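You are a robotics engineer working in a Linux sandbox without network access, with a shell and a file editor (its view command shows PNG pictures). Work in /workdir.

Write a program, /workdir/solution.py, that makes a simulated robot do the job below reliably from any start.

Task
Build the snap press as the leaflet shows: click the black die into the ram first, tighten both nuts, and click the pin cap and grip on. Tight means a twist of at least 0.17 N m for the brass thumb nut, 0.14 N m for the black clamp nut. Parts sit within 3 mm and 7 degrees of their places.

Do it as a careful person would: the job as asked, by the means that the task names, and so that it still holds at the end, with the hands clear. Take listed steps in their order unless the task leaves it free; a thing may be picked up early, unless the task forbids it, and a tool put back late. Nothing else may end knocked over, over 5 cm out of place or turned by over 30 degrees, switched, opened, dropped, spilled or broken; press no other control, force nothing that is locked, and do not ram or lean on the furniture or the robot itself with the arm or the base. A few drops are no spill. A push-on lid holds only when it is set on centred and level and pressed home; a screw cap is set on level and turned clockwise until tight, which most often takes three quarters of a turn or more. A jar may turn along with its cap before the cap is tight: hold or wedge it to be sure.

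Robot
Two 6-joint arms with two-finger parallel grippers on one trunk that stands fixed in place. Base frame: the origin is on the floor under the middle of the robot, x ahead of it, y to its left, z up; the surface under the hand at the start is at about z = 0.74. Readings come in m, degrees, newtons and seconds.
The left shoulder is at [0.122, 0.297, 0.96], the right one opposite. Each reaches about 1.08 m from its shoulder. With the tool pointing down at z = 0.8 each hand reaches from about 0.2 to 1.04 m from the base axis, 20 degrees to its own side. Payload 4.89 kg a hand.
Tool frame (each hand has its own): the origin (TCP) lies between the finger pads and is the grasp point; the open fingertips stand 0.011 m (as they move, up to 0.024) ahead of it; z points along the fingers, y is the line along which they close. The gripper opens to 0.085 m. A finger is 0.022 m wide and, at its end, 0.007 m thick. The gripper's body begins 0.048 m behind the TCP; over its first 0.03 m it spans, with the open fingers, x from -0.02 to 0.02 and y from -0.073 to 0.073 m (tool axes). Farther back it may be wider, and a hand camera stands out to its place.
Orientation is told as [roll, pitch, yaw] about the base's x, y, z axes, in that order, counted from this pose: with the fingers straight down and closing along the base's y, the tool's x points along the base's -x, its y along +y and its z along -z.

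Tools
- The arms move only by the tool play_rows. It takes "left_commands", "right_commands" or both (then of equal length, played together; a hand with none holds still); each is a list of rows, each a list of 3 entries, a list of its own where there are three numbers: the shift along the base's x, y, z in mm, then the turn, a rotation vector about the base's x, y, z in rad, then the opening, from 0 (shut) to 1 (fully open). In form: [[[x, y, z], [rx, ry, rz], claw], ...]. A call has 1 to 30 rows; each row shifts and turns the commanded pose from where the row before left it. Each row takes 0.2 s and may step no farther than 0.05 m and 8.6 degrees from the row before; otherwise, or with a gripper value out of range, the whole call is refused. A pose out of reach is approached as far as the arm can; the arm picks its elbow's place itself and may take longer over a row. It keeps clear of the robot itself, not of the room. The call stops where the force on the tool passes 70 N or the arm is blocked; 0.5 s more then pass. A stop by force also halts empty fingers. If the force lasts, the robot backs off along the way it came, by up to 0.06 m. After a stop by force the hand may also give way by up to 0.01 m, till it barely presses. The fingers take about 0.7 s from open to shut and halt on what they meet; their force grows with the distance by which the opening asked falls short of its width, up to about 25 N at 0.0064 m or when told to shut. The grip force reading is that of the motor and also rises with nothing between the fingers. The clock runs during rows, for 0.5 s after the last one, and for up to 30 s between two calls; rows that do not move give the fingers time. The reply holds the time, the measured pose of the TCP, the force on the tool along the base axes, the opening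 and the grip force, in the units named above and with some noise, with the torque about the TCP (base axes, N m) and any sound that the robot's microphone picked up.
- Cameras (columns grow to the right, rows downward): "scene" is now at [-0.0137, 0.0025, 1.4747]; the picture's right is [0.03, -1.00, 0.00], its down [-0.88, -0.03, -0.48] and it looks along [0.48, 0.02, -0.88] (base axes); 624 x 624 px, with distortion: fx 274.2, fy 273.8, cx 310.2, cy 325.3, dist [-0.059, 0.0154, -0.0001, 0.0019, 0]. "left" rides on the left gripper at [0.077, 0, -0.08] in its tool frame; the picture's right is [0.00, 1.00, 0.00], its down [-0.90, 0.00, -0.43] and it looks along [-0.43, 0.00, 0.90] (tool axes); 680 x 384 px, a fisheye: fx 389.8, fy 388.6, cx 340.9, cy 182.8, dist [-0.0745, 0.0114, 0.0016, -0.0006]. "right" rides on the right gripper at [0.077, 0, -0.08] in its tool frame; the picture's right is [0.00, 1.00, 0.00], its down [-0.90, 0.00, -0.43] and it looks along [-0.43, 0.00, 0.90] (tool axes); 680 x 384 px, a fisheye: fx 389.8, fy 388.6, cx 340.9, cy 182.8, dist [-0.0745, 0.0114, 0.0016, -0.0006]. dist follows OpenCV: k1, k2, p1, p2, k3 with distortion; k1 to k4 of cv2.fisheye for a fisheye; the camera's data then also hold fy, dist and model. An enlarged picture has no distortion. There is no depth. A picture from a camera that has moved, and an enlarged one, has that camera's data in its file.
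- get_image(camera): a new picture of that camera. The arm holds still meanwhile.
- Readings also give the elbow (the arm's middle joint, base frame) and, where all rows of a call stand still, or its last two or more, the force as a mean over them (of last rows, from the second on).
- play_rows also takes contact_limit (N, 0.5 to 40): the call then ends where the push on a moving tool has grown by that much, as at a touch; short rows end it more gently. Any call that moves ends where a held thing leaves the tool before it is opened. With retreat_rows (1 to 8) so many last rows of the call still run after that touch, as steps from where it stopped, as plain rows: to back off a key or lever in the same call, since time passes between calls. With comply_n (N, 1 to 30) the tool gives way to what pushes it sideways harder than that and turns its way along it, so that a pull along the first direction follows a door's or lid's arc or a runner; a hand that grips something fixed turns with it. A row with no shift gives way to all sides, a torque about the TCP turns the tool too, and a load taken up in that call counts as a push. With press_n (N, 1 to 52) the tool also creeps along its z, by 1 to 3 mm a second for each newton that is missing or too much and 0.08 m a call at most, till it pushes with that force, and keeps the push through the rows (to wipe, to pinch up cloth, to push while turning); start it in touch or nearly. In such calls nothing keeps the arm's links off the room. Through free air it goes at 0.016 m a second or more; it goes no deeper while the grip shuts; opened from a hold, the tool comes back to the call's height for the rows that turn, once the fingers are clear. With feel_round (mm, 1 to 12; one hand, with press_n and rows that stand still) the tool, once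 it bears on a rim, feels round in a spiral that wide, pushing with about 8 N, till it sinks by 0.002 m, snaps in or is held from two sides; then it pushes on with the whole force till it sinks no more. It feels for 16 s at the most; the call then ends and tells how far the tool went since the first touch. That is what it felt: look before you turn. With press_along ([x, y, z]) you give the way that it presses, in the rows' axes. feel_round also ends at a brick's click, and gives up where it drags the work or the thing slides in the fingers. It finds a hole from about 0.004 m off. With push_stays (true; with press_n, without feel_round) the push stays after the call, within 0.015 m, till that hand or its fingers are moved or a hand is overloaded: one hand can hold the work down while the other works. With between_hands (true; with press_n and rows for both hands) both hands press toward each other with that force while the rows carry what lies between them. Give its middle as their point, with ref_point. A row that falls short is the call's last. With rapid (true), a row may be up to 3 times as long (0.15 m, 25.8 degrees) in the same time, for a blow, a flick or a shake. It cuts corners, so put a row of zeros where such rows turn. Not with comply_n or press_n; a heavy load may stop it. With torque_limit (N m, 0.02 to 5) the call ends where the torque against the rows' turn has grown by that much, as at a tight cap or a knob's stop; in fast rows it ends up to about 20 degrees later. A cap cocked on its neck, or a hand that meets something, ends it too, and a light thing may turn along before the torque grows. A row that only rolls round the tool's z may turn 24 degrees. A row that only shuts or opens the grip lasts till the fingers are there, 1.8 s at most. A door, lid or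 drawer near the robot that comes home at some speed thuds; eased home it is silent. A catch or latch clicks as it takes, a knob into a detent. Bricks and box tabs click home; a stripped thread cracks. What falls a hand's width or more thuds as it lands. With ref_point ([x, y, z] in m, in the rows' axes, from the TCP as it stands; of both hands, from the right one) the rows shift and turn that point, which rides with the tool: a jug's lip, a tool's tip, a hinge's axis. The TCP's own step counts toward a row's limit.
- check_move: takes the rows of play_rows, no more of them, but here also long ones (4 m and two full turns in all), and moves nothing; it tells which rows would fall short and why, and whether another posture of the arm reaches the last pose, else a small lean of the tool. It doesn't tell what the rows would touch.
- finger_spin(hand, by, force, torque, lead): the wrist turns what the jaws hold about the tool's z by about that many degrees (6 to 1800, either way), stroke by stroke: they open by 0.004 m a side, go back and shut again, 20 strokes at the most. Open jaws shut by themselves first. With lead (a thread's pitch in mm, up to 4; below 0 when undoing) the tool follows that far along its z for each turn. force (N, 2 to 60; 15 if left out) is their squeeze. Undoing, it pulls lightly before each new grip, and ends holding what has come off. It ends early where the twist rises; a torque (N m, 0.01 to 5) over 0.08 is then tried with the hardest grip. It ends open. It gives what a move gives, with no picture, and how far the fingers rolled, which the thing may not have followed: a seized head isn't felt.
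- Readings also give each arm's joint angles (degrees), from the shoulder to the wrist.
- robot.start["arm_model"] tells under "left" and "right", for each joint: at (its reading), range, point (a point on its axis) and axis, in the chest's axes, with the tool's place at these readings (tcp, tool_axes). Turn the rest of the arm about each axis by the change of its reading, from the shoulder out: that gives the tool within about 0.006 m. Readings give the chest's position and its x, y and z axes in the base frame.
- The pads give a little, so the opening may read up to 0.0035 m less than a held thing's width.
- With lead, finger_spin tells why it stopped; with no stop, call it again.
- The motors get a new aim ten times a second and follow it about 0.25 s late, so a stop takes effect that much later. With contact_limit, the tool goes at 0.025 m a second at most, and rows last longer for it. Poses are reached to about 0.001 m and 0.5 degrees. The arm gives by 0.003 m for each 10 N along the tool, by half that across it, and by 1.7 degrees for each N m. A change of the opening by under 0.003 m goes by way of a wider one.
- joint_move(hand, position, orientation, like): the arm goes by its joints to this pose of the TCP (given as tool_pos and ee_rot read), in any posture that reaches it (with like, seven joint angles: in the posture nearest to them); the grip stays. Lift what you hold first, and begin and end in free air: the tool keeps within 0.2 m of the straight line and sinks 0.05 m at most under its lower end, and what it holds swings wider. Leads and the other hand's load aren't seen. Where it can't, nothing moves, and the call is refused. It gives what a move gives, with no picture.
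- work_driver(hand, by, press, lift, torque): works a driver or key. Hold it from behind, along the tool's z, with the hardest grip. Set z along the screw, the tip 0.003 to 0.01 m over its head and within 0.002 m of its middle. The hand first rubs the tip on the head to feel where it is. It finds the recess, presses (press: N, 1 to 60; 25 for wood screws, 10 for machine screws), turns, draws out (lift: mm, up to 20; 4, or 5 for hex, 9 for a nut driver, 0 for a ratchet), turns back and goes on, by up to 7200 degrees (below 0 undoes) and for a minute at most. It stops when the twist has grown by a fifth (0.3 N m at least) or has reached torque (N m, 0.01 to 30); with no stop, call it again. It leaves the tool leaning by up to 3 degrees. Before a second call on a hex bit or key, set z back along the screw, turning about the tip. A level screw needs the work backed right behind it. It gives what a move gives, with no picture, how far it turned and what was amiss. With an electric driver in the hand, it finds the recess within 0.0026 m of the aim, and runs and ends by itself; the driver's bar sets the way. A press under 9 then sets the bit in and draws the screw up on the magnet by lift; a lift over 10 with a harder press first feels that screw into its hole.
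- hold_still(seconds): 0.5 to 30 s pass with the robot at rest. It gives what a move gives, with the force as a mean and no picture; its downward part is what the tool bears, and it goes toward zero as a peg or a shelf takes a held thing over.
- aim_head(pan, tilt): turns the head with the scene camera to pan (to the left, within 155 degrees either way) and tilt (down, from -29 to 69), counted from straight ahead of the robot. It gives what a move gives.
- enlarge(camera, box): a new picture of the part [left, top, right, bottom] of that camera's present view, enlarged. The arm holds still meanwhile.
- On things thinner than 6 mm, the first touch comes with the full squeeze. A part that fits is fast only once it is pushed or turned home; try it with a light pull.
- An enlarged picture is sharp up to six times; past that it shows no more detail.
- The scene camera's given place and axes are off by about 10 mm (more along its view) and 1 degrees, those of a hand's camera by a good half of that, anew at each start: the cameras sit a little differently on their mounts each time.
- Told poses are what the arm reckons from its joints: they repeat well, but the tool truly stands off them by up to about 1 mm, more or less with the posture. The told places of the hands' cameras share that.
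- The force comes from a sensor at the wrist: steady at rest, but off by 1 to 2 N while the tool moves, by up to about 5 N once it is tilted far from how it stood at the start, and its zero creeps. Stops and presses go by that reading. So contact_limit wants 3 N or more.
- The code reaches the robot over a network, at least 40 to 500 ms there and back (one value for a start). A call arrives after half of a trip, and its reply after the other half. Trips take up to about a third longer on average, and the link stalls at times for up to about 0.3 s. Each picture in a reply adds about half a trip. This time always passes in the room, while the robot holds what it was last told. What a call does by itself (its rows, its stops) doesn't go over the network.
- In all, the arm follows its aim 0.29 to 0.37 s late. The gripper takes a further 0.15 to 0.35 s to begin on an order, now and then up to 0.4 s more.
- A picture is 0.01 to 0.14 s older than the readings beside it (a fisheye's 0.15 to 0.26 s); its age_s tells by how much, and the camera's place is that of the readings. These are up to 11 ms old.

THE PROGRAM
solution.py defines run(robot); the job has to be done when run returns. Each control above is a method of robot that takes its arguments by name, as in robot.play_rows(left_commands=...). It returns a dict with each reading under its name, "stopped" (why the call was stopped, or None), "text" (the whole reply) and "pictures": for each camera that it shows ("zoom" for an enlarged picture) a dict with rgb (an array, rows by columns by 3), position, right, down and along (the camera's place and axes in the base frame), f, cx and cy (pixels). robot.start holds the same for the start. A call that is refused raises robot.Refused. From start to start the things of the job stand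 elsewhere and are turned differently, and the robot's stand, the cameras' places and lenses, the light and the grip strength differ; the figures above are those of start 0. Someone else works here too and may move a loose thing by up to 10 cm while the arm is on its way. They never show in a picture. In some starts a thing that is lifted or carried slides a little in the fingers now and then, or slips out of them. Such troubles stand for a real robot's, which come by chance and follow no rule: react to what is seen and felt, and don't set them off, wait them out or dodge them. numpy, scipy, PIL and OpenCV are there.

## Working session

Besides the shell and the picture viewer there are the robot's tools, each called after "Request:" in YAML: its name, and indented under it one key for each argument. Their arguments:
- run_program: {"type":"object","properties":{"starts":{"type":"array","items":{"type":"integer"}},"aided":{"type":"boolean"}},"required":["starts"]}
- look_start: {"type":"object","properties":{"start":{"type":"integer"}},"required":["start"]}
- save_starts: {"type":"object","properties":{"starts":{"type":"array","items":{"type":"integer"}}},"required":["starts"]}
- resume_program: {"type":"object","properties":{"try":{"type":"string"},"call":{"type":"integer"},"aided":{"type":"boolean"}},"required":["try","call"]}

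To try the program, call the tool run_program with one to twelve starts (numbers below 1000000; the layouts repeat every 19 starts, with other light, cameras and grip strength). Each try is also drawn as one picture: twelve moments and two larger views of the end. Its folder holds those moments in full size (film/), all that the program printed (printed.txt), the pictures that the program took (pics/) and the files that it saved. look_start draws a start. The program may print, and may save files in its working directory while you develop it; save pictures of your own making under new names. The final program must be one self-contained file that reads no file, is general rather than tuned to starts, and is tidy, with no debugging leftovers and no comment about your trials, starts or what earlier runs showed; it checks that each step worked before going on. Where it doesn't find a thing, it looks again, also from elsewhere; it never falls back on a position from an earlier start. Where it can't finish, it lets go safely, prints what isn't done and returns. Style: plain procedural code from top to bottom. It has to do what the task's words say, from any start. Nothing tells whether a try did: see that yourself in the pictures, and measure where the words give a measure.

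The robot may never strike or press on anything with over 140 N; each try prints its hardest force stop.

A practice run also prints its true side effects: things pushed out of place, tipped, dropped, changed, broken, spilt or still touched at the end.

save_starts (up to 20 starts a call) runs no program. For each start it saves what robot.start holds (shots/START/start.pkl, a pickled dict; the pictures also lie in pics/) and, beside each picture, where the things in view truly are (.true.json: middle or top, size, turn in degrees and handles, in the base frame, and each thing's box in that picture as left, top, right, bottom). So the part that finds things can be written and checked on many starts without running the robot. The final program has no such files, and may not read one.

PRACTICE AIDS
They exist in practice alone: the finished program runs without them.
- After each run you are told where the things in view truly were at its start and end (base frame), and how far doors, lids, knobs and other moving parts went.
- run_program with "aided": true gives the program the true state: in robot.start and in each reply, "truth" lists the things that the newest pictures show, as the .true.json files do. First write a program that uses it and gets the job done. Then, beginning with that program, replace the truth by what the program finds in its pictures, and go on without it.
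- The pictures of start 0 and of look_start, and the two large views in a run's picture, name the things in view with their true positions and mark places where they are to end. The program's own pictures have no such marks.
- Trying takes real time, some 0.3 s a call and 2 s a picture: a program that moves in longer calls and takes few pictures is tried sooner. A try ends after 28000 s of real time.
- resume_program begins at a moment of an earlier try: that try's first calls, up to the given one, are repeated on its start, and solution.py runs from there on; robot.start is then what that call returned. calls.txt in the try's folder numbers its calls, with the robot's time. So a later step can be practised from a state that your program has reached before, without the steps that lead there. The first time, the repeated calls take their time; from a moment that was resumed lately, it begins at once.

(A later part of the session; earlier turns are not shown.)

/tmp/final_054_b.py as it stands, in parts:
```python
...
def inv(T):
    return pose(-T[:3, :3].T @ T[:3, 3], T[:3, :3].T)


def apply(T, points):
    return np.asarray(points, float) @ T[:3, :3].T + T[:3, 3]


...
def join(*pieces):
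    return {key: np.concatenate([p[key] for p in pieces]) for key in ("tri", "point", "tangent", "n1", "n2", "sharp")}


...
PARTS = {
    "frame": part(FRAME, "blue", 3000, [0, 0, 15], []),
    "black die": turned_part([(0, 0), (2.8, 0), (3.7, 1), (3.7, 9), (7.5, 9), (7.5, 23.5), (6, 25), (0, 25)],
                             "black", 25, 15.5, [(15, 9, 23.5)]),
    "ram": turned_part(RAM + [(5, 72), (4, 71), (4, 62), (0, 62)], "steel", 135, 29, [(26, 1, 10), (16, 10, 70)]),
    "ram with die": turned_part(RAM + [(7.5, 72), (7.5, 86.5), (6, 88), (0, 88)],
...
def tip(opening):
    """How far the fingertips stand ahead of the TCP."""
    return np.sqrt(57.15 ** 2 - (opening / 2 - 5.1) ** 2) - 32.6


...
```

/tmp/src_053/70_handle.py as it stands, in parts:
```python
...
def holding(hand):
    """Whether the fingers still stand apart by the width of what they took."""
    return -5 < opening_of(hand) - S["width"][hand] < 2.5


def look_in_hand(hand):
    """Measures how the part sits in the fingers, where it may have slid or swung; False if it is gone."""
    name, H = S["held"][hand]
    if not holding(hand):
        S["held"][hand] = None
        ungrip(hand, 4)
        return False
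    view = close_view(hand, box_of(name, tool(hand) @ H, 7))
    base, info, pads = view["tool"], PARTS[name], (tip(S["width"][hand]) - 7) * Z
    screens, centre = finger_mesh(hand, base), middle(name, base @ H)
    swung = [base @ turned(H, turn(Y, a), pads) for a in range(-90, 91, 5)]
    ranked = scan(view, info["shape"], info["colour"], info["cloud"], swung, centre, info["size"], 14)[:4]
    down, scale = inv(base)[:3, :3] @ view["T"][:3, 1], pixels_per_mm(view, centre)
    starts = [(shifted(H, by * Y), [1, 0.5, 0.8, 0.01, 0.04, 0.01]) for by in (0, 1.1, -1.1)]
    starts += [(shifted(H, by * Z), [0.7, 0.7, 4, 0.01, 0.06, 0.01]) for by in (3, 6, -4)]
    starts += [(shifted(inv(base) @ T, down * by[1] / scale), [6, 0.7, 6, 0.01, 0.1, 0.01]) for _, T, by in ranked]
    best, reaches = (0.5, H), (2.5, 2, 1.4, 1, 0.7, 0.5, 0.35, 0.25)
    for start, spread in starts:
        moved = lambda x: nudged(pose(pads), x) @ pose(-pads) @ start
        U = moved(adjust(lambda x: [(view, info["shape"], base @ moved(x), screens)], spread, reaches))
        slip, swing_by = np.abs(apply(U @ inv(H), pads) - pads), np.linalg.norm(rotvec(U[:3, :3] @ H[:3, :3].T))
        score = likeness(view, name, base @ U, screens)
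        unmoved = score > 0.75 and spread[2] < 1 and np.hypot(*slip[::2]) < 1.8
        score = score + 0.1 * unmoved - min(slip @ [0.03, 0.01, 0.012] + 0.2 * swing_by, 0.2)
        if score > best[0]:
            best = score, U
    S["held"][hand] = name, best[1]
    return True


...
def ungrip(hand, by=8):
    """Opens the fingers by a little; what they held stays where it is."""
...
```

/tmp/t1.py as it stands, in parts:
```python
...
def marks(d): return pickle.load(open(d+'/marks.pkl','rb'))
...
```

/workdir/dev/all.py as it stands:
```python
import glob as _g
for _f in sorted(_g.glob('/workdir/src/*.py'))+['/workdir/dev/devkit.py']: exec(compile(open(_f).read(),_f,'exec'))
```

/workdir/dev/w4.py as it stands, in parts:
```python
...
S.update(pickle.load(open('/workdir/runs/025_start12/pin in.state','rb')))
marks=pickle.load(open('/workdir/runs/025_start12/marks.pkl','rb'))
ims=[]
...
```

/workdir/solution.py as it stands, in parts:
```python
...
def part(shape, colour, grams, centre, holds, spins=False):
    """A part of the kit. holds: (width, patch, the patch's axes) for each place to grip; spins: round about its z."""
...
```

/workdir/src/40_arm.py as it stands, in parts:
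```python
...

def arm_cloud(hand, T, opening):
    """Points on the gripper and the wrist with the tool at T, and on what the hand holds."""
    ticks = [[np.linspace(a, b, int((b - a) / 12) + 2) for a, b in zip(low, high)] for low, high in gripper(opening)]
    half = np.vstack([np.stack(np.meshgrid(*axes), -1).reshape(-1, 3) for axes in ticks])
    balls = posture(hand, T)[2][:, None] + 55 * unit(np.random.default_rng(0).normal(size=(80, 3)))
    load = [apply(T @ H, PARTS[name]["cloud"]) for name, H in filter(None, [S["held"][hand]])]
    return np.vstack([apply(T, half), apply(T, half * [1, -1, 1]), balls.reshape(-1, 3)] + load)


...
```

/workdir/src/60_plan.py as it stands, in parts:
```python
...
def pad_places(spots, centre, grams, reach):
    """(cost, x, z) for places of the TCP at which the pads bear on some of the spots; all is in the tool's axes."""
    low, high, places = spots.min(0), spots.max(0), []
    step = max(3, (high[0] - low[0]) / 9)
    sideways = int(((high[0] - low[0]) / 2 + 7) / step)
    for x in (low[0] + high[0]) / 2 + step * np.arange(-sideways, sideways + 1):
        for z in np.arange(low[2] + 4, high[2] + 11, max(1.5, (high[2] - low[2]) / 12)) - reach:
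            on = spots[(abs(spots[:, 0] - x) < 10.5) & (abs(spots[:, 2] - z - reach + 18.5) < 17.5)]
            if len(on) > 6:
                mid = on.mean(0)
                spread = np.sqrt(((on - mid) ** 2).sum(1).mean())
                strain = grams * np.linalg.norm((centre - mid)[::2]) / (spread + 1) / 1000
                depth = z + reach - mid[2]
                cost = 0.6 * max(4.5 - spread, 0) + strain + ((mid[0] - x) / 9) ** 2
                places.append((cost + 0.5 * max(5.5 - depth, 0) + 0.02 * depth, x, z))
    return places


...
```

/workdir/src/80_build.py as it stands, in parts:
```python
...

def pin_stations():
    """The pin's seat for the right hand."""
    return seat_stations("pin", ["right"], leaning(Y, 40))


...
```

```bash
cd /workdir; grep -n "^HOVER\|HOVER =" solution.py; for d in runs/052_* runs/053_*; do echo "$d $(grep -h 'in hand lever' $d/log.txt 2>/dev/null | head -1 | cut -c1-170)"; done; for r in 052 053 054 055; do ls -ld --time-style=full-iso runs/${r}_* | awk '{print $7,$9}' | sort | sed -n '1p;$p'; done; python3 - <<'E'
import glob,numpy as np,os,json
for d in sorted(glob.glob('runs/054_*')):
    files=sorted(f for f in glob.glob(d+'/pics/*_zoom.json'))
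    print(d,len(files))
E
sed -n 1447,1476p solution.py; sed -n 1519,1556p solution.py; sed -n 1950,1996p solution.py
```

```text
21:HOVER = 70.0  # How far before a grasp the hand stops to look.
runs/052_start209   [514 1127s] in hand lever v77 l 1.06 mid [-31.47  -0.14  28.1 ] d [-0.31 -0.14 -0.15] [ 0.08 -0.19 -0.12] op 12.2 Fz -2.0 tool [-0.    0.45 -0.01]
runs/052_start213 
runs/052_start217 
runs/052_start218   [558 1177s] in hand lever v91 l 1.13 mid [ 0.66  0.19 16.33] d [0.12 0.19 0.09] [-0.02  0.14 -0.08] op 12.0 Fz -1.0 tool [-0.78  0.45  0.12]
runs/052_start221   [511 1115s] in hand lever v83 l 1.06 mid [-31.61  -0.07  28.32] d [-0.24 -0.07 -0.08] [-0.02 -0.25  0.24] op 11.9 Fz -1.3 tool [-0.26  0.45 -0.02]
runs/052_start223   [529 1224s] in hand lever v86 l 1.25 mid [-1.17 -0.34 20.57] d [-0.46 -0.34 -0.14] [ 0.07  0.01 -0.06] op 12.0 Fz -3.0 tool [ 0.37 -0.25 -0.01]
runs/052_start224   [515 1206s] in hand lever v84 l 1.19 mid [-0.35  0.51 21.26] d [0.55 0.51 0.14] [ 0.05 -0.18 -0.05] op 11.9 Fz -2.5 tool [-0.63  0.56  0.06]
runs/052_start305   [518 1107s] in hand lever v77 l 1.17 mid [-31.88  -0.39  28.87] d [-0.45 -0.39 -0.26] [ 0.11 -0.36 -0.39] op 12.0 Fz -2.1 tool [ 0.25  0.85 -0.28]
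runs/052_start306   [476 1049s] in hand lever v74 l 1.26 mid [-0.19  0.3  20.89] d [0.6 0.3 0. ] [ 0.02 -0.22 -0.02] op 12.0 Fz -3.6 tool [-0.64  0.04  0.11]
runs/052_start309   [535 1211s] in hand lever v82 l 1.23 mid [-1.02  0.25 20.87] d [0.32 0.25 0.07] [ 0.04 -0.19  0.15] op 12.2 Fz -1.7 tool [ 0.18 -0.6   0.1 ]
runs/053_start383   [560 1109s] in hand lever v96 l 1.19 mid [-0.76 -1.1  20.81] d [-0.75 -1.1  -0.16] [ 0.03 -0.23 -0.19] op 12.0 Fz -2.2 tool [ 0.57  0.17 -0.08]
runs/053_start384   [512 1158s] in hand lever v75 l 1.20 mid [-1.08 -0.38 20.65] d [-0.41 -0.38 -0.08] [ 0.03  0.04 -0.26] op 12.0 Fz -2.1 tool [0.59 0.75 0.28]
runs/053_start386   [549 1297s] in hand lever v86 l 1.04 mid [-0.19 -0.13 15.41] d [-0.28 -0.13 -0.05] [ 0.02 -0.25 -0.1 ] op 11.9 Fz -2.1 tool [0.01 0.34 0.06]
runs/053_start387   [706 1552s] in hand lever v126 l 1.15 mid [ 0.25  0.06 16.34] d [0.26 0.06 0.09] [ 0.15 -0.17  0.29] op 12.0 Fz -1.7 tool [-0.33 -0.78 -0.1 ]
runs/053_start388   [510 1044s] in hand lever v83 l 1.16 mid [-1.45 -0.26 20.68] d [-0.56 -0.26 -0.08] [0.01 0.69 0.13] op 12.0 Fz -2.9 tool [0.72 0.14 0.23]
runs/053_start390   [511 1257s] in hand lever v78 l 1.20 mid [-31.43   0.43  28.63] d [-0.11  0.43  0.1 ] [-0.15  0.21  0.42] op 12.0 Fz -2.1 tool [ 0.1  -0.62 -0.09]
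runs/053_start391   [486 1024s] in hand lever v75 l 1.16 mid [-1.07 -0.66 21.79] d [ 0.1  -0.66  0.07] [ 0.02 -0.1   0.06] op 11.9 Fz -2.3 tool [ 0.29  0.61 -0.1 ]
runs/053_start393   [494 1071s] in hand lever v73 l 1.17 mid [-31.91   0.74  29.53] d [-0.02  0.74 -0.14] [-0.14 -0.73  0.14] op 12.0 Fz -1.9 tool [-0.39 -0.51  0.02]
runs/053_start394   [497 1102s] in hand lever v74 l 1.14 mid [-0.26  0.92 21.03] d [0.12 0.92 0.03] [0.03 0.2  0.58] op 11.9 Fz -2.8 tool [-0.43 -0.14  0.03]
runs/053_start396   [497 1220s] in hand lever v72 l 1.22 mid [-0.37  0.66 20.22] d [ 0.03  0.66 -0.08] [ 0.03 -0.23  0.23] op 12.0 Fz -2.3 tool [-0.12 -0.49 -0.06]
runs/053_start397   [493 1048s] in hand lever v73 l 1.17 mid [-31.64   0.76  28.11] d [-0.72  0.76 -0.48] [ 0.04 -0.8   0.24] op 12.0 Fz -2.7 tool [-0.07 -0.65 -0.48]
runs/053_start398   [508 1176s] in hand lever v74 l 1.16 mid [-1.15 -0.23 20.71] d [-0.04 -0.23 -0.02] [ 0.03 -0.   -0.17] op 12.0 Fz -2.6 tool [ 0.07 -0.78  0.06]
05:59:52.640178069 runs/052_start217
06:53:46.792296275 runs/052_start213
07:41:52.432401742 runs/053_start397
07:52:37.720425327 runs/053_start387
08:55:08.276562407 runs/054_start95017
09:02:05.624577661 runs/054_start95004
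09:34:07.652647909 runs/055_start95000
09:34:07.652647909 runs/055_start95000
runs/054_start95000 104
runs/054_start95001 101
runs/054_start95002 102
runs/054_start95003 100
runs/054_start95004 142
runs/054_start95005 99
runs/054_start95007 107
runs/054_start95008 99
runs/054_start95009 114
runs/054_start95012 96
runs/054_start95015 104
runs/054_start95017 97
def look_into(name, place, h, g):
    """Adds the cost of tight gaps for a grasp's best turn at a station; True if that had been done already."""
    s = place["cost"][h, g].argmin()
    if (h, g, s) in place["sure"]:
        return True
    G, widths, _ = grasps(name)
    hand, W, way = HANDS[h], place["spins"][s] @ G[g], place["way"]
    if way is None:
        poses = W, backed(W, 14), backed(W, 35), backed(W, HOVER), shifted(W, 15 * Z), shifted(W, 45 * Z)
        opening, least = widths[g] + 7, 1.3
    else:
        poses = W, shifted(W, -way / 2), shifted(W, -way), backed(W, 14), backed(W, 35)
        opening, least = widths[g] + 8, 0.8
    gap = 99
    for T in poses:
        gap = min(gap, clearance(hand, T, opening, place["cloud"]))
        if gap < least or posture(hand, T)[0] < 1:
            gap = -np.inf
            break
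    alike = lambda T: np.linalg.norm((T - W)[:3, 3]) < 130 and np.linalg.norm((T - W)[:3, :3]) < 0.7
    barred = any(which == hand and alike(T) for which, T in S["barred"])
    if gap < 0 or barred or clearance(hand, W, widths[g], place["cloud"]) < least:
        place["cost"][h, g, s] = np.inf
    else:
        place["cost"][h, g, s] += 0.15 * max(3 + 7 * (way is None) - gap, 0) + 0.5 * max(5 * (way is None) - gap, 0)
    place["sure"][h, g, s] = W
    place["best"][h, g] = place["cost"][h, g].min()
    return False


def plan(name, goals, hands, own_side=False):
    """The first leg of the best way to take a part to one of the goal stations, with up to two stopovers.

    With own_side, the last leg begins on its hand's side of the frame. Returns the hand, the grasp's number, the
    tool's poses at both ends and whether the leg ends at a goal; None if there is no way.
    """
    cloud, poor = obstacles(name), grasps(name)[2]
    start, stops, drops = station(name, S["at"][name], cloud, hands), [], [0, 6]
    across_cost = lambda place, k: place["across"] if own_side and k == 0 else 0
    leaving = lambda place, layers, k: place["best"] + poor + layers[k] + across_cost(place, k)
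    for _ in range(6000):
        arrivals = [np.array([goal["best"] for goal in goals])]
        layers = [arrivals[0].min(0)]
        for k in range(2 * bool(stops)):
            arrivals.append(np.array([stop["best"] + leaving(stop, layers, k).min() + 2.5 for stop in stops]))
            layers.append(arrivals[-1].min(0))
        total = np.array([leaving(start, layers, k) for k in range(len(layers))])
        depth, h, g = np.unravel_index(total.argmin(), total.shape)
        if drops and np.isfinite(start["best"]).any() and total.min() > (7 if len(drops) == 2 else 40):
            stops = stopovers(name, cloud, hands, drop=drops.pop(0))
            continue
        if not np.isfinite(total.min()):
            break
        legs = [(start, h, g)]
        for k in range(depth, -1, -1):
            place = (stops if k else goals)[arrivals[k][:, h, g].argmin()]
            legs.append((place, h, g))
            if k:
                h, g = np.unravel_index(leaving(place, layers, k - 1).argmin(), place["best"].shape)
                legs.append((place, h, g))
        if all([look_into(name, *leg) for leg in legs]):
            ends = [place["sure"][h, g, place["cost"][h, g].argmin()] for place, h, g in legs[:2]]
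            return HANDS[legs[0][1]], legs[0][2], ends[0], ends[1], depth == 0
    return None


# ---------------------------------------------------------------- picking up, carrying and setting down



def seat_stations(name, hands=HANDS, suits=None, beside=()):
    """The part's seat as a goal for the planner; beside are points to be kept clear as well."""
    seat, way, depth = seat_of(name)
    seats = [seat, seat @ EITHER_WAY_UP[name]] if name in EITHER_WAY_UP else [seat]
    return [station(name, T, np.vstack([obstacles(name), *beside]), hands, (depth + 15) * way, suits) for T in seats]


def install(name, enter=slide_in, goals=None, start=None):
    """Takes a part to its seat and gets it in with enter; returns the hand, which still holds it.

    start(hand, seat) may choose the tool's pose at the seat once the part is in the hand.
    """
    hand, on = None, SEATS[name][0]
    for tries in range(6):
        if not (hand and S["held"][hand]):
            hand, W = bring(name, goals or (lambda: seat_stations(name)))
        seat, way, depth = seat_of(name)
        H = S["held"][hand][1] @ upending(name, W @ S["held"][hand][1], seat)
        S["held"][hand] = name, H
        W = start(hand, seat) if start else aligned(name, seat, W @ H) @ inv(H)
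        hover = shifted(W, -(depth + 15) * way)
        look = vantage(hand, name, hover)
        if not carry(hand, look):
            lay_aside(hand)
            continue
        if on == "ram" and look_at_loose(hand, on) > 5:
            if not ram_stands(on):
                raise RuntimeError("the ram no longer stands ready for the die")
            continue
        base = pose_of(on) if on == "ram" else sight(hand, name)
        if on != "frame":
            S["at"][on] = base
        seat, way, depth = seat_of(name, base)
        W = tool_for(hand, seat)
        if not ((np.allclose(look, hover) or carry(hand, shifted(W, -(depth + 15) * way))) and can_finish(hand, W)):
            lay_aside(hand)
        elif enter(hand, seat, way, depth) and holding(hand):
            return hand
        else:
            draw_out(hand)
            if tries % 2:
                lay_aside(hand)
    raise RuntimeError(f"the {name} does not go into its place")
```

```bash
cd /workdir; ls src dev; ls runs/053_start390 | grep -v '^v[0-9]' | head -40; cat dev/devkit.py; cat dev/full.py; grep -n -B3 -A22 'plan lever' runs/053_start390/log.txt | cut -c1-200 | head -60; nproc
```

```text
dev:
all.py
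astdiff.py
body.py
brief.sh
devkit.py
dims.py
e1.py
ed.py
full.py
gather.py
last.sh
lib0.py
m1.py
m2.py
m3.py
m4.py
meas.py
r1.py
record.py
replay.py
show.py
t1.py
t10.py
t11.py
t2.py
t3.py
t4.py
t5.py
t6.py
t7.py
t8.py
t9.py
trace.py
u1.py
u10.py
u11.py
u12.py
u2.py
u3.py
u4.py
u5.py
u6.py
u7.py
u8.py
u9.py
v0.py
w1.py
w2.py
w3.py
w4.py
why.py

src:
00_head.py
10_math.py
20_mesh.py
25_parts.py
30_vision.py
40_arm.py
50_survey.py
55_find.py
60_plan.py
70_handle.py
80_build.py
90_run.py
calls.txt
film
film.png
log.txt
marks.pkl
noway535.state
pics
printed.txt
solution.py
step0.state
step1.state
step10.state
step11.state
step12.state
step13.state
step2.state
step3.state
step4.state
step5.state
step6.state
step7.state
step8.state
step9.state

# ======================= development helpers
import pickle, time, os
from PIL import Image
np.set_printoptions(precision=2, suppress=True, linewidth=200)
TRUE={"brass die":"brass die","edge guide":"edge guide","head":"press head","spring":"return spring","ram":"ram","lever":"press lever","pin":"pivot pin","thumb nut":"brass thumb nut","clamp nut":"black clamp nut","black die":"black die","grip":"lever grip","cap":"pin cap"}
def keep(name,view):
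    pickle.dump({k:v for k,v in view.items() if k not in('soft','rgb')},open(name+'.pkl','wb')); Image.fromarray(view['rgb']).save(name+'.png',compress_level=1); return view
def loadv(name):
    v=pickle.load(open(name+'.pkl','rb')); v['rgb']=np.array(Image.open(name+'.png').convert('RGB')); v['soft']=[]; return v
def dump(name): pickle.dump(dict({k:v for k,v in S.items() if k not in('robot','reading')},grasps={},reading={k:v for k,v in S.get('reading',{}).items() if k not in('pictures',)}),open(name+'.state','wb'))
def truth_world(truth):
    T={t['name']:t for t in truth}
    S['press']=pose(np.array(T['press frame']['centre'])*1000*[1,1,0]+[0,0,749.3])
    t=T['snap press leaflet']; S['leaflets']=[(pose(np.array(t['centre'])*1000*[1,1,0]+[0,0,740],turn(Z,t['yaw']+90))@pose([-96.5,0,0]))]
    return T
def draw(view,items,size=480,crop=None,rot=True):
    im=view['rgb'].copy(); uvs=[]
    for shape,T,*sc in items:
        i=outline(shape,T,view,sc[0] if sc else None,most=700); uvs.append(project(view,apply(T,shape['point'][i])))
    lo=np.zeros(2); w=max(im.shape)
    if crop and uvs and len(uvs[0]): uv=uvs[0]; c=(uv.max(0)+uv.min(0))/2; w=np.ptp(uv,axis=0).max()*crop+10; lo=c-w/2
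    k=size/w
    if k<0.7: im=cv2.GaussianBlur(im,(0,0),0.4/k)
    im=cv2.warpAffine(im,np.array([[k,0,-lo[0]*k],[0,k,-lo[1]*k]]),(size,size if crop else int(im.shape[0]*k)),flags=cv2.INTER_CUBIC)
    for uv,col in zip(uvs,[(255,0,255),(0,255,255),(255,128,0)]*9):
        for u in (uv-lo)*k: cv2.circle(im,(int(u[0]*16),int(u[1]*16)),10,col,-1,cv2.LINE_AA,4)
    return np.ascontiguousarray(im[::-1,::-1] if rot and view['camera']!='scene' else im)
def label(im,text):
    for k,t in enumerate(text.split('\n')):
        cv2.putText(im,t,(3,13+14*k),0,0.42,(0,0,0),3); cv2.putText(im,t,(3,13+14*k),0,0.42,(255,255,255),1)
    return im
def tile(ims,cols,name='pics/a.png'):
    h=max(i.shape[0] for i in ims); w=max(i.shape[1] for i in ims); rows=-(-len(ims)//cols)
    W=np.zeros((h*rows,w*cols,3),np.uint8)
    for k,i in enumerate(ims): W[h*(k//cols):h*(k//cols)+i.shape[0],w*(k%cols):w*(k%cols)+i.shape[1]]=i
    Image.fromarray(W).save(name)
import traceback
_perform=perform
def attempt(action):
    try: action(); return True
    except (RuntimeError,LookupError,TypeError,ValueError,S['robot'].Refused) as e:
        say('TROUBLE',LOG['calls'],type(e).__name__,str(e)[:150]); open('log.txt','a').write(traceback.format_exc()[-1500:]); dump('trouble%d'%LOG['calls']); return False
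def perform(step):
    ok=_perform(step); n=[w for w,s in STEPS if s is step][0]; k=[s for w,s in STEPS].index(step)
    order('hold_still',seconds=0.5); S['log']=(LOG['calls'],LOG['views']); dump('step%d'%k); note('==',k,n,ok); return ok
_seek=seek
def seek(names):
    note('SEEK',names)
    _seek(names); note('sought',{n:(local(S['at'][n]).round().tolist(),round(angle(S['at'][n][:3,2],Z))) for n in names})
def carry_on(robot,path,first,last=99):
    restore(robot,path)
    for words,step in STEPS[first:last+1]:
        if not perform(step): say('NOT DONE',words); return
    attempt(free_hands); say('BUILT')
_attempt=attempt
def attempt(action): return LOG['calls']<1500 and _attempt(action)
135-  [486 1199s] in hand cap v75 l 1.22 mid [-0.59  0.3  19.26] d [-0.06  0.04  0.02] [ 0.01 -0.13  0.  ] op 20.0 Fz -0.9 tool [-0.27  0.27 -0.08]
136-  [498 1220s] loose cap v76 l 1.20 moved 0.8 [-0.75 -0.05  0.07] at [  7.82 167.52   0.13] tilt 0.0
137-  [498 1220s] plan cap ('left', 45, 45, 'last') 0.3s
138:  [498 1220s] plan lever ('left', 0, 1, 'last') 7.4s
139-  [505 1248s] loose lever v77 l 1.14 moved 2.5 [ 2.3   0.65 -0.27] at [  72.36 -109.33   21.65] tilt 0.1
140-  [511 1257s] in hand lever v78 l 1.20 mid [-31.43   0.43  28.63] d [-0.11  0.43  0.1 ] [-0.15  0.21  0.42] op 12.0 Fz -2.1 tool [ 0.1  -0.62 -0.09]
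141-  [511 1257s] vantage lever [70.29 44.55 34.88] tool z [ 0.02 -0.   -1.  ] x [-1.    0.01 -0.02]
142-  [514 1266s] in hand lever v79 l 1.11 mid [-31.48   0.43  28.51] d [-0.05 -0.   -0.13] [-0.03 -0.42  0.09] op 12.0 Fz -1.8 tool [-0.05  0.13  0.1 ]
143-  [515 1266s] sight head v80 s 0.83 n 56 d seat [-1.12 -0.66 -0.02] [ 0.01 -0.01  0.27]
144-  [518 1270s] in hand lever v81 l 1.07 mid [-31.43   0.51  28.44] d [ 0.04  0.07 -0.07] [ 0.18 -0.01 -0.  ] op 12.0 Fz -1.6 tool [ 0.09 -0.24  0.14]
145-  [523 1280s] play_rows left {'contact_limit': 4} at [-126.89   -0.82  184.96] F [ 0.   0.9 -2.1] M [-0.13  0.07  0.02] op 12.0 {}
146-  [524 1284s] play_rows left {'contact_limit': 8} at [-108.79   -1.13  185.36] F [-0.1  1.  -1.8] M [-0.13  0.06  0.02] op 12.0 {}
147-  [528 1292s]   fit head v82 [-49.45  -0.15  73.51] d [-1.   -0.21  0.18] [-0.04 -0.01  0.02]
148-  [528 1292s]   fit lever v82 [-13.63  -0.06 157.28] d [-1.46 -0.01 -0.59] [ 0.    0.58 -0.  ]
149-  [530 1295s]   fit head v83 [-49.49  -0.42  73.56] d [-0.04 -0.27  0.05] [-0.04  0.03  0.04]
150-  [530 1295s]   fit lever v83 [-13.53  -0.23 155.22] d [ 0.17 -0.   -0.16] [ 0.01  0.31 -0.  ]
151-  [530 1295s] plan pin ('right', 5, 15, 'last') 1.6s
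152-  [535 1309s] NOWAY right [ -95.84 -139.8    99.49] [-0.09  0.   -1.  ]
153-  [535 1309s] plan pin ('right', 35, 45, 'last') 4.8s
154-  [538 1317s] loose pin v84 l 0.72 moved 2.6 [ 0.55  1.12 -0.01] at [-154.25 -140.36    3.44] tilt 80.3
155-  [544 1326s] in hand pin v85 l 0.77 mid [ 7.9   1.12 27.49] d [ 0.1   1.12 -0.25] [-0.01  0.97  0.01] op 19.6 Fz -2.9 tool [0.18 0.35 0.3 ]
156-  [544 1326s] vantage pin [0. 0. 0.] tool z [ 0.01  0.7  -0.72] x [0.01 0.72 0.7 ]
157-  [548 1337s] in hand pin v86 l 0.69 mid [ 7.97  0.22 27.47] d [ 0.07 -0.89 -0.02] [-0.09  0.31  0.09] op 19.6 Fz -0.4 tool [ 0.38 -0.72  0.13]
158-  [549 1337s] sight head v87 s 0.77 n 181 d seat [ 0.42 -0.4   0.01] [-0.    0.01 -0.13]
159-  [552 1344s] play_rows right {'contact_limit': 7} at [-11.98 -77.62 169.86] F [-2.4 -2.2 -0.7] M [ 0.07 -0.26 -0.27] op 19.6 {'stopped': 'stopped in row 12 (right hand): the force on the t'}
160-  [565 1370s] play_rows right {'contact_limit': 7} at [-12.98 -39.73 169.66] F [-3.29 -8.09  0.57] M [ 0.02 -0.24 -0.16] op 19.6 {'stopped': 'stopped in row 29 (right hand): the force on the t'}
2
```

```bash
cd /workdir; cat > dev/x1.py <<'E'
import sys,glob,pickle
src=''.join(open(f).read() for f in sorted(glob.glob('src/*.py')))
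def load(s):
    g={}; exec(s+open('dev/devkit.py').read(),g); return g
old='for z in np.arange(low[2] + 4, high[2] + 11, max(1.5, (high[2] - low[2]) / 12)) - reach:'
assert old in src
variants={'now':src,'skip1':src.replace(old,old[:-1].replace(' - reach','[int(grams > 200):] - reach')+':'),'skip2':src.replace(old,old[:-1].replace(' - reach','[2*int(grams > 200):] - reach')+':')}
G={k:load(s) for k,s in variants.items()}
keep={k:{} for k in G}
for d in sys.argv[1:]:
    st=pickle.load(open(d+'/step10.state','rb')); marks=pickle.load(open(d+'/marks.pkl','rb'))
    k0=[i for i,m in enumerate(marks) if m[1]=='lever' and m[3].startswith('loose')][0]
    for m in marks[:k0]:
        if m[1] in('pin','cap') and m[3].startswith('loose'): st['at'][m[1]]=m[2]
    W=None
    for key,g in G.items():
        S=g['S']; S.clear(); S.update(pickle.loads(pickle.dumps(st))); S['grasps']=keep[key]; S['barred']=[]; S.setdefault('looks',0)
        np=g['np']
        if W is None:
            leg=g['plan']('pin',g['pin_stations'](),list(g['HANDS']),True); W=leg[3]; print(d,'pin last',leg[4])
        room=[g['arm_cloud']('right',g['shifted'](W,-b*S['press'][:3,1]),45) for b in (0,50)]
        goals=g['seat_stations']('lever',['left'],g['leaning'](g['X'],20),room)
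        leg=g['plan']('lever',goals,list(g['HANDS']),False)
        Gs,ws,poor=g['grasps']('lever'); H=g['inv'](Gs[leg[1]])
        print('  ',key,leg[0],'last' if leg[4] else 'STOP','mid',g['middle']('lever',H).round(1),'lean %.0f'%g['angle'](leg[2][:3,2],-g['Z']),'poor %.2f'%poor[leg[1]],
              'gap %.1f'%g['clearance'](leg[0],leg[2],12,g['obstacles']('lever')),'seat gap %.1f'%g['clearance'](leg[0],leg[3],20,goals[0]['cloud']),flush=True)
E
export OMP_NUM_THREADS=1 OPENBLAS_NUM_THREADS=1
(python3 dev/x1.py runs/053_start390 runs/053_start393 runs/053_start397 runs/053_start386 > /tmp/x1a.txt 2>&1 &
python3 dev/x1.py runs/052_start209 runs/052_start221 runs/052_start305 runs/053_start384 > /tmp/x1b.txt 2>&1; wait); cat /tmp/x1a.txt /tmp/x1b.txt
```

```text
runs/053_start390 pin last True
   now left last mid [-31.4  -0.   28.5] lean 0 poor 2.26 gap 5.0 seat gap 2.5
   skip1 right STOP mid [-0.8 -0.  21. ] lean 0 poor 0.22 gap 23.2 seat gap -27.9
   skip2 right STOP mid [-0.8 -0.  21. ] lean 0 poor 0.22 gap 23.2 seat gap -27.9
runs/053_start393 pin last True
   now left last mid [-31.4  -0.   28.5] lean 0 poor 2.26 gap 5.0 seat gap 2.6
   skip1 left last mid [-31.4  -0.   27. ] lean 0 poor 2.00 gap 3.5 seat gap 2.5
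   skip2 right STOP mid [ 0.3  0.  23.4] lean 15 poor 0.27 gap 22.8 seat gap -34.1
runs/053_start397 pin last True
   now left last mid [-31.4  -0.   28.5] lean 0 poor 2.26 gap 5.0 seat gap 2.6
   skip1 left last mid [-31.4  -0.   27. ] lean 0 poor 2.00 gap 3.5 seat gap 2.5
   skip2 right STOP mid [ 0.3  0.  23.4] lean 15 poor 0.27 gap 22.8 seat gap -33.8
runs/053_start386 pin last True
   now left last mid [-0.2  0.  16.1] lean 30 poor 0.26 gap 18.8 seat gap 1.1
   skip1 left last mid [-0.2  0.  16.1] lean 30 poor 0.26 gap 18.8 seat gap 1.1
   skip2 left last mid [-0.2  0.  16.1] lean 30 poor 0.26 gap 18.8 seat gap 1.1
runs/052_start209 pin last True
   now left last mid [-31.4  -0.   28.5] lean 0 poor 2.26 gap 5.0 seat gap 2.5
   skip1 left last mid [-21.   -0.   20.1] lean 15 poor 0.75 gap 2.1 seat gap 7.0
   skip2 left last mid [-21.   -0.   20.1] lean 15 poor 0.75 gap 2.1 seat gap 7.0
runs/052_start221 pin last True
   now left last mid [-31.4  -0.   28.5] lean 0 poor 2.26 gap 5.0 seat gap 2.6
   skip1 right STOP mid [-0.8 -0.  21. ] lean 0 poor 0.22 gap 23.2 seat gap -36.8
   skip2 right STOP mid [-0.8 -0.  21. ] lean 0 poor 0.22 gap 23.2 seat gap -36.8
runs/052_start305 pin last True
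   now left last mid [-31.4  -0.   28.5] lean 0 poor 2.26 gap 5.0 seat gap 2.6
   skip1 right STOP mid [-0.8 -0.  21. ] lean 0 poor 0.22 gap 23.2 seat gap -26.1
   skip2 right STOP mid [-0.8 -0.  21. ] lean 0 poor 0.22 gap 23.2 seat gap -26.1
runs/053_start384 pin last True
   now right STOP mid [-0.8 -0.  21. ] lean 0 poor 0.22 gap 23.2 seat gap -55.9
   skip1 right STOP mid [-0.8 -0.  21. ] lean 0 poor 0.22 gap 23.2 seat gap -55.9
   skip2 right STOP mid [-0.8 -0.  21. ] lean 0 poor 0.22 gap 23.2 seat gap -55.9
```

```bash
cd /workdir; cat > dev/x2.py <<'E'
import sys,glob,pickle,collections
exec(''.join(open(f).read() for f in sorted(glob.glob('src/*.py')))+open('dev/devkit.py').read())
R=collections.defaultdict(list)
for d in sorted(glob.glob('runs/053_*')+glob.glob('runs/052_*')):
    try: marks=pickle.load(open(d+'/marks.pkl','rb'))
    except Exception: continue
    for a,m in zip(marks,marks[1:]):
        if m[3].startswith('held') and a[3].startswith('loose') and a[1]==m[1]:
            v=pickle.load(open(f'{d}/v{m[0]}.pkl','rb')); H=inv(v['tool'])@m[2]; info=PARTS[m[1]]
            p=apply(H,info['skin']); p=p[abs(p[:,0])<11]; w=2*abs(p[p[:,2]<24,1]).max(initial=0)
            q=p[(abs(p[:,1])>w/2-0.8)&(p[:,2]<tip(w))&(p[:,2]>tip(w)-37)]
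            if len(q): R[m[1]].append((round(tip(w)-q[:,2].min(),1),d[-3:]))
for n,r in R.items(): print(n,len(r),sorted(r)[:9])
E
python3 dev/x2.py; grep -n -B3 -A3 "cost = 0.6" src/60_plan.py
```

```text
black die 23 [(np.float64(8.3), '384'), (np.float64(8.5), '217'), (np.float64(8.6), '390'), (np.float64(9.8), '213'), (np.float64(11.4), '398'), (np.float64(11.6), '396'), (np.float64(12.3), '221'), (np.float64(12.3), '223'), (np.float64(12.3), '224')]
brass die 25 [(np.float64(6.5), '309'), (np.float64(7.1), '309'), (np.float64(7.7), '387'), (np.float64(8.3), '391'), (np.float64(9.0), '384'), (np.float64(9.2), '397'), (np.float64(9.3), '209'), (np.float64(9.3), '388'), (np.float64(9.4), '386')]
edge guide 13 [(np.float64(11.7), '218'), (np.float64(14.2), '209'), (np.float64(14.4), '306'), (np.float64(14.6), '386'), (np.float64(15.4), '391'), (np.float64(15.5), '224'), (np.float64(16.1), '223'), (np.float64(16.6), '221'), (np.float64(17.8), '388')]
thumb nut 24 [(np.float64(8.0), '223'), (np.float64(10.4), '305'), (np.float64(11.0), '386'), (np.float64(11.2), '383'), (np.float64(11.2), '391'), (np.float64(11.3), '224'), (np.float64(11.4), '218'), (np.float64(11.5), '387'), (np.float64(11.5), '398')]
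head 24 [(np.float64(27.2), '398'), (np.float64(27.5), '221'), (np.float64(27.5), '305'), (np.float64(27.5), '390'), (np.float64(27.5), '397'), (np.float64(27.6), '209'), (np.float64(27.7), '383'), (np.float64(27.7), '387'), (np.float64(27.8), '218')]
clamp nut 22 [(np.float64(10.9), '383'), (np.float64(11.4), '209'), (np.float64(11.6), '394'), (np.float64(11.9), '223'), (np.float64(12.2), '398'), (np.float64(12.4), '384'), (np.float64(12.9), '218'), (np.float64(13.0), '224'), (np.float64(13.0), '305')]
spring 21 [(np.float64(11.1), '384'), (np.float64(14.2), '391'), (np.float64(16.2), '390'), (np.float64(16.6), '213'), (np.float64(16.6), '306'), (np.float64(16.6), '309'), (np.float64(16.7), '224'), (np.float64(16.7), '393'), (np.float64(16.7), '396')]
ram with die 44 [(np.float64(8.9), '309'), (np.float64(8.9), '397'), (np.float64(9.1), '213'), (np.float64(9.2), '394'), (np.float64(9.2), '396'), (np.float64(9.3), '390'), (np.float64(9.5), '221'), (np.float64(9.5), '224'), (np.float64(9.6), '306')]
pin 44 [(np.float64(2.1), '388'), (np.float64(2.3), '396'), (np.float64(2.3), '397'), (np.float64(2.5), '306'), (np.float64(2.6), '393'), (np.float64(2.9), '221'), (np.float64(3.6), '223'), (np.float64(3.7), '390'), (np.float64(3.7), '394')]
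cap 42 [(np.float64(7.6), '398'), (np.float64(9.4), '398'), (np.float64(10.8), '309'), (np.float64(11.1), '397'), (np.float64(11.2), '388'), (np.float64(11.2), '398'), (np.float64(11.3), '224'), (np.float64(11.3), '390'), (np.float64(11.3), '396')]
lever 32 [(np.float64(2.8), '393'), (np.float64(3.5), '305'), (np.float64(4.0), '397'), (np.float64(4.1), '221'), (np.float64(4.1), '390'), (np.float64(4.3), '209'), (np.float64(8.7), '306'), (np.float64(9.1), '309'), (np.float64(9.3), '394')]
grip 22 [(np.float64(6.7), '386'), (np.float64(7.9), '218'), (np.float64(9.9), '397'), (np.float64(11.8), '309'), (np.float64(12.1), '306'), (np.float64(12.2), '388'), (np.float64(12.4), '221'), (np.float64(12.8), '305'), (np.float64(12.8), '396')]
ram 4 [(np.float64(10.4), '224'), (np.float64(15.3), '390'), (np.float64(28.5), '386'), (np.float64(28.6), '218')]
15-                spread = np.sqrt(((on - mid) ** 2).sum(1).mean())
16-                strain = grams * np.linalg.norm((centre - mid)[::2]) / (spread + 1) / 1000
17-                depth = z + reach - mid[2]
18:                cost = 0.6 * max(4.5 - spread, 0) + strain + ((mid[0] - x) / 9) ** 2
19-                places.append((cost + 0.5 * max(5.5 - depth, 0) + 0.02 * depth, x, z))
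20-    return places
21-
```

```bash
cd /workdir; for s in 388 396 397 393 390 394; do grep -h 'in hand pin' runs/053_start$s/log.txt | head -1 | cut -c1-150; done; python3 - <<'E'
import sys,glob,pickle
exec(''.join(open(f).read() for f in sorted(glob.glob('src/*.py')))+open('dev/devkit.py').read())
for d in sorted(glob.glob('runs/053_*')):
    marks=pickle.load(open(d+'/marks.pkl','rb'))
    for a,m in zip(marks,marks[1:]):
        if m[3].startswith('held') and a[3].startswith('loose') and a[1]==m[1]=='pin':
            v=pickle.load(open(f'{d}/v{m[0]}.pkl','rb')); H=inv(v['tool'])@m[2]
            out=[]
            for w,a0,a1 in((8,3,38),(20,38,53)):
                p=apply(H,np.outer(np.arange(a0,a1,0.5),Z)); p=p[abs(p[:,0])<11]
                out.append(round(float(tip(w)-p[:,2].min()),1) if len(p) else None)
            print(d[-3:],'tip past the axis: shank, head',out)
E
ls runs/053_start388/v*.png | wc -l
```

```text
  [458 959s] in hand pin v75 l 0.95 mid [-18.49   0.04  14.72] d [0.64 0.04 0.39] [ 0.01  0.35 -0.03] op 8.1 Fz -1.0 tool [-0.17  0.69 -0.23]
  [451 1132s] in hand pin v64 l 0.97 mid [-19.14   1.2   14.27] d [-0.83  1.2  -0.59] [-0.03 -0.44  0.02] op 8.0 Fz -0.6 tool [ 0.9  -0.22  0.43]
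  [444 958s] in hand pin v65 l 0.92 mid [-18.93   0.06  14.24] d [-0.5   0.06 -0.3 ] [-0.   -0.13 -0.01] op 7.9 Fz 0.1 tool [ 0.42 -0.35  0.45]
  [445 980s] in hand pin v65 l 0.99 mid [-19.18   1.04  13.92] d [-0.07  1.04 -0.44] [-0.02 -0.39  0.05] op 7.9 Fz -1.3 tool [-0.06 -0.54  0.02]
  [460 1151s] in hand pin v70 l 0.93 mid [-19.74  -0.61  14.28] d [-0.59 -0.61 -0.49] [-0.03 -0.28 -0.1 ] op 8.0 Fz -1.0 tool [ 0.21 -0.53  0.51]
  [454 1029s] in hand pin v66 l 0.95 mid [-20.04  -0.15  14.04] d [-0.67 -0.15 -0.97] [ 0.01 -1.04  0.04] op 8.0 Fz -2.0 tool [ 0.46 -0.78  0.2 ]
383 tip past the axis: shank, head [6.9, None]
383 tip past the axis: shank, head [4.5, 8.1]
383 tip past the axis: shank, head [None, 6.2]
384 tip past the axis: shank, head [5.6, None]
384 tip past the axis: shank, head [None, 6.9]
386 tip past the axis: shank, head [5.2, None]
386 tip past the axis: shank, head [5.5, 5.3]
386 tip past the axis: shank, head [None, 6.5]
387 tip past the axis: shank, head [5.9, None]
387 tip past the axis: shank, head [None, 6.1]
388 tip past the axis: shank, head [5.3, None]
388 tip past the axis: shank, head [None, 6.1]
390 tip past the axis: shank, head [4.9, None]
390 tip past the axis: shank, head [-3.7, 6.5]
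391 tip past the axis: shank, head [5.1, None]
391 tip past the axis: shank, head [None, 6.4]
393 tip past the axis: shank, head [5.8, None]
393 tip past the axis: shank, head [None, 7.4]
394 tip past the axis: shank, head [5.0, None]
394 tip past the axis: shank, head [None, 7.1]
396 tip past the axis: shank, head [5.4, None]
396 tip past the axis: shank, head [-3.8, 6.3]
397 tip past the axis: shank, head [5.5, None]
397 tip past the axis: shank, head [None, 7.1]
398 tip past the axis: shank, head [5.4, None]
398 tip past the axis: shank, head [None, 6.2]
109
```

```bash
cd /workdir; cp -r src /tmp/src_054; python3 - <<'E'
p='src/60_plan.py'; s=open(p).read()
old='''                places.append((cost + 0.5 * max(5.5 - depth, 0) + 0.02 * depth, x, z))
'''
new='''                if depth > 3 or grams < 200:  # The very tips of the fingers do not hold a heavy part.
                    places.append((cost + 0.5 * max(5.5 - depth, 0) + 0.02 * depth, x, z))
'''
assert s.count(old)==1; open(p,'w').write(s.replace(old,new))
p='src/70_handle.py'; s=open(p).read()
old='''    if not holding(hand):
        S["held"][hand] = None
        ungrip(hand, 4)
'''
new='''    if not holding(hand):
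        print(f"The {name} has slipped from the fingers.")
        S["held"][hand] = None
        ungrip(hand, 4)
'''
assert s.count(old)==1; open(p,'w').write(s.replace(old,new))
s=open('dev/x1.py').read()
a=s.index("old='for z"); b=s.index("G={k:")
s=s[:a]+"variants={'before':open('/tmp/final_054.py').read(),'after':src}\n"+s[b:]
open('dev/x1.py','w').write(s)
E
./build.sh; diff /tmp/final_054.py solution.py
export OMP_NUM_THREADS=1 OPENBLAS_NUM_THREADS=1
(python3 dev/x1.py runs/053_start390 runs/053_start393 runs/053_start397 runs/053_start386 runs/053_start387 > /tmp/x1a.txt 2>&1 &
python3 dev/x1.py runs/052_start209 runs/052_start221 runs/052_start305 runs/053_start384 runs/053_start398 > /tmp/x1b.txt 2>&1; wait); cat /tmp/x1a.txt /tmp/x1b.txt
python3 - <<'E'
import numpy as np
out=[]
for f in('/tmp/final_054.py','/workdir/solution.py'):
    g={}; exec(open(f).read(),g); g['S']['grasps']={}
    out.append({n:g['grasps'](n) for n in('lever','head')})
for n in('lever','head'):
    a,b=out[0][n],out[1][n]; keys={x.round(3).tobytes() for x in b[0]}
    gone=[c for x,c in zip(a[0],a[2]) if x.round(3).tobytes() not in keys]
    print(n,len(a[0]),len(b[0]),'least cost of those ruled out',min(gone,default=None))
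E
ls -d runs/*start1900* 2>/dev/null
```

```text
2355 solution.py
1379c1379,1380
<                 places.append((cost + 0.5 * max(5.5 - depth, 0) + 0.02 * depth, x, z))
---
>                 if depth > 3 or grams < 200:  # The very tips of the fingers do not hold a heavy part.
>                     places.append((cost + 0.5 * max(5.5 - depth, 0) + 0.02 * depth, x, z))
1616a1618
>         print(f"The {name} has slipped from the fingers.")
runs/053_start390 pin last True
   before left last mid [-31.4  -0.   28.5] lean 0 poor 2.26 gap 5.0 seat gap 2.5
   after right STOP mid [-0.8 -0.  21. ] lean 0 poor 0.22 gap 23.2 seat gap -27.9
runs/053_start393 pin last True
   before left last mid [-31.4  -0.   28.5] lean 0 poor 2.26 gap 5.0 seat gap 2.6
   after left last mid [-31.4  -0.   27. ] lean 0 poor 2.00 gap 3.5 seat gap 2.5
runs/053_start397 pin last True
   before left last mid [-31.4  -0.   28.5] lean 0 poor 2.26 gap 5.0 seat gap 2.6
   after left last mid [-31.4  -0.   27. ] lean 0 poor 2.00 gap 3.5 seat gap 2.5
runs/053_start386 pin last True
   before left last mid [-0.2  0.  16.1] lean 30 poor 0.26 gap 18.8 seat gap 1.1
   after left last mid [-0.2  0.  16.1] lean 30 poor 0.26 gap 18.8 seat gap 1.1
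runs/053_start387 pin last True
   before left last mid [ 0.2  0.  16.1] lean 30 poor 0.26 gap 18.8 seat gap 1.1
   after left last mid [ 0.2  0.  16.1] lean 30 poor 0.26 gap 18.8 seat gap 1.1
runs/052_start209 pin last True
   before left last mid [-31.4  -0.   28.5] lean 0 poor 2.26 gap 5.0 seat gap 2.5
   after left last mid [-21.   -0.   20.1] lean 15 poor 0.75 gap 2.1 seat gap 7.0
runs/052_start221 pin last True
   before left last mid [-31.4  -0.   28.5] lean 0 poor 2.26 gap 5.0 seat gap 2.6
   after right STOP mid [-0.8 -0.  21. ] lean 0 poor 0.22 gap 23.2 seat gap -36.8
runs/052_start305 pin last True
   before left last mid [-31.4  -0.   28.5] lean 0 poor 2.26 gap 5.0 seat gap 2.6
   after right STOP mid [-0.8 -0.  21. ] lean 0 poor 0.22 gap 23.2 seat gap -26.1
runs/053_start384 pin last True
   before right STOP mid [-0.8 -0.  21. ] lean 0 poor 0.22 gap 23.2 seat gap -55.9
   after right STOP mid [-0.8 -0.  21. ] lean 0 poor 0.22 gap 23.2 seat gap -55.9
runs/053_start398 pin last True
   before right STOP mid [-0.8 -0.  21. ] lean 0 poor 0.22 gap 23.2 seat gap -20.5
   after right STOP mid [-0.8 -0.  21. ] lean 0 poor 0.22 gap 23.2 seat gap -20.5
lever 3956 3800 least cost of those ruled out 1.462673900992712
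head 1134 1132 least cost of those ruled out 3.7093265761503904
```

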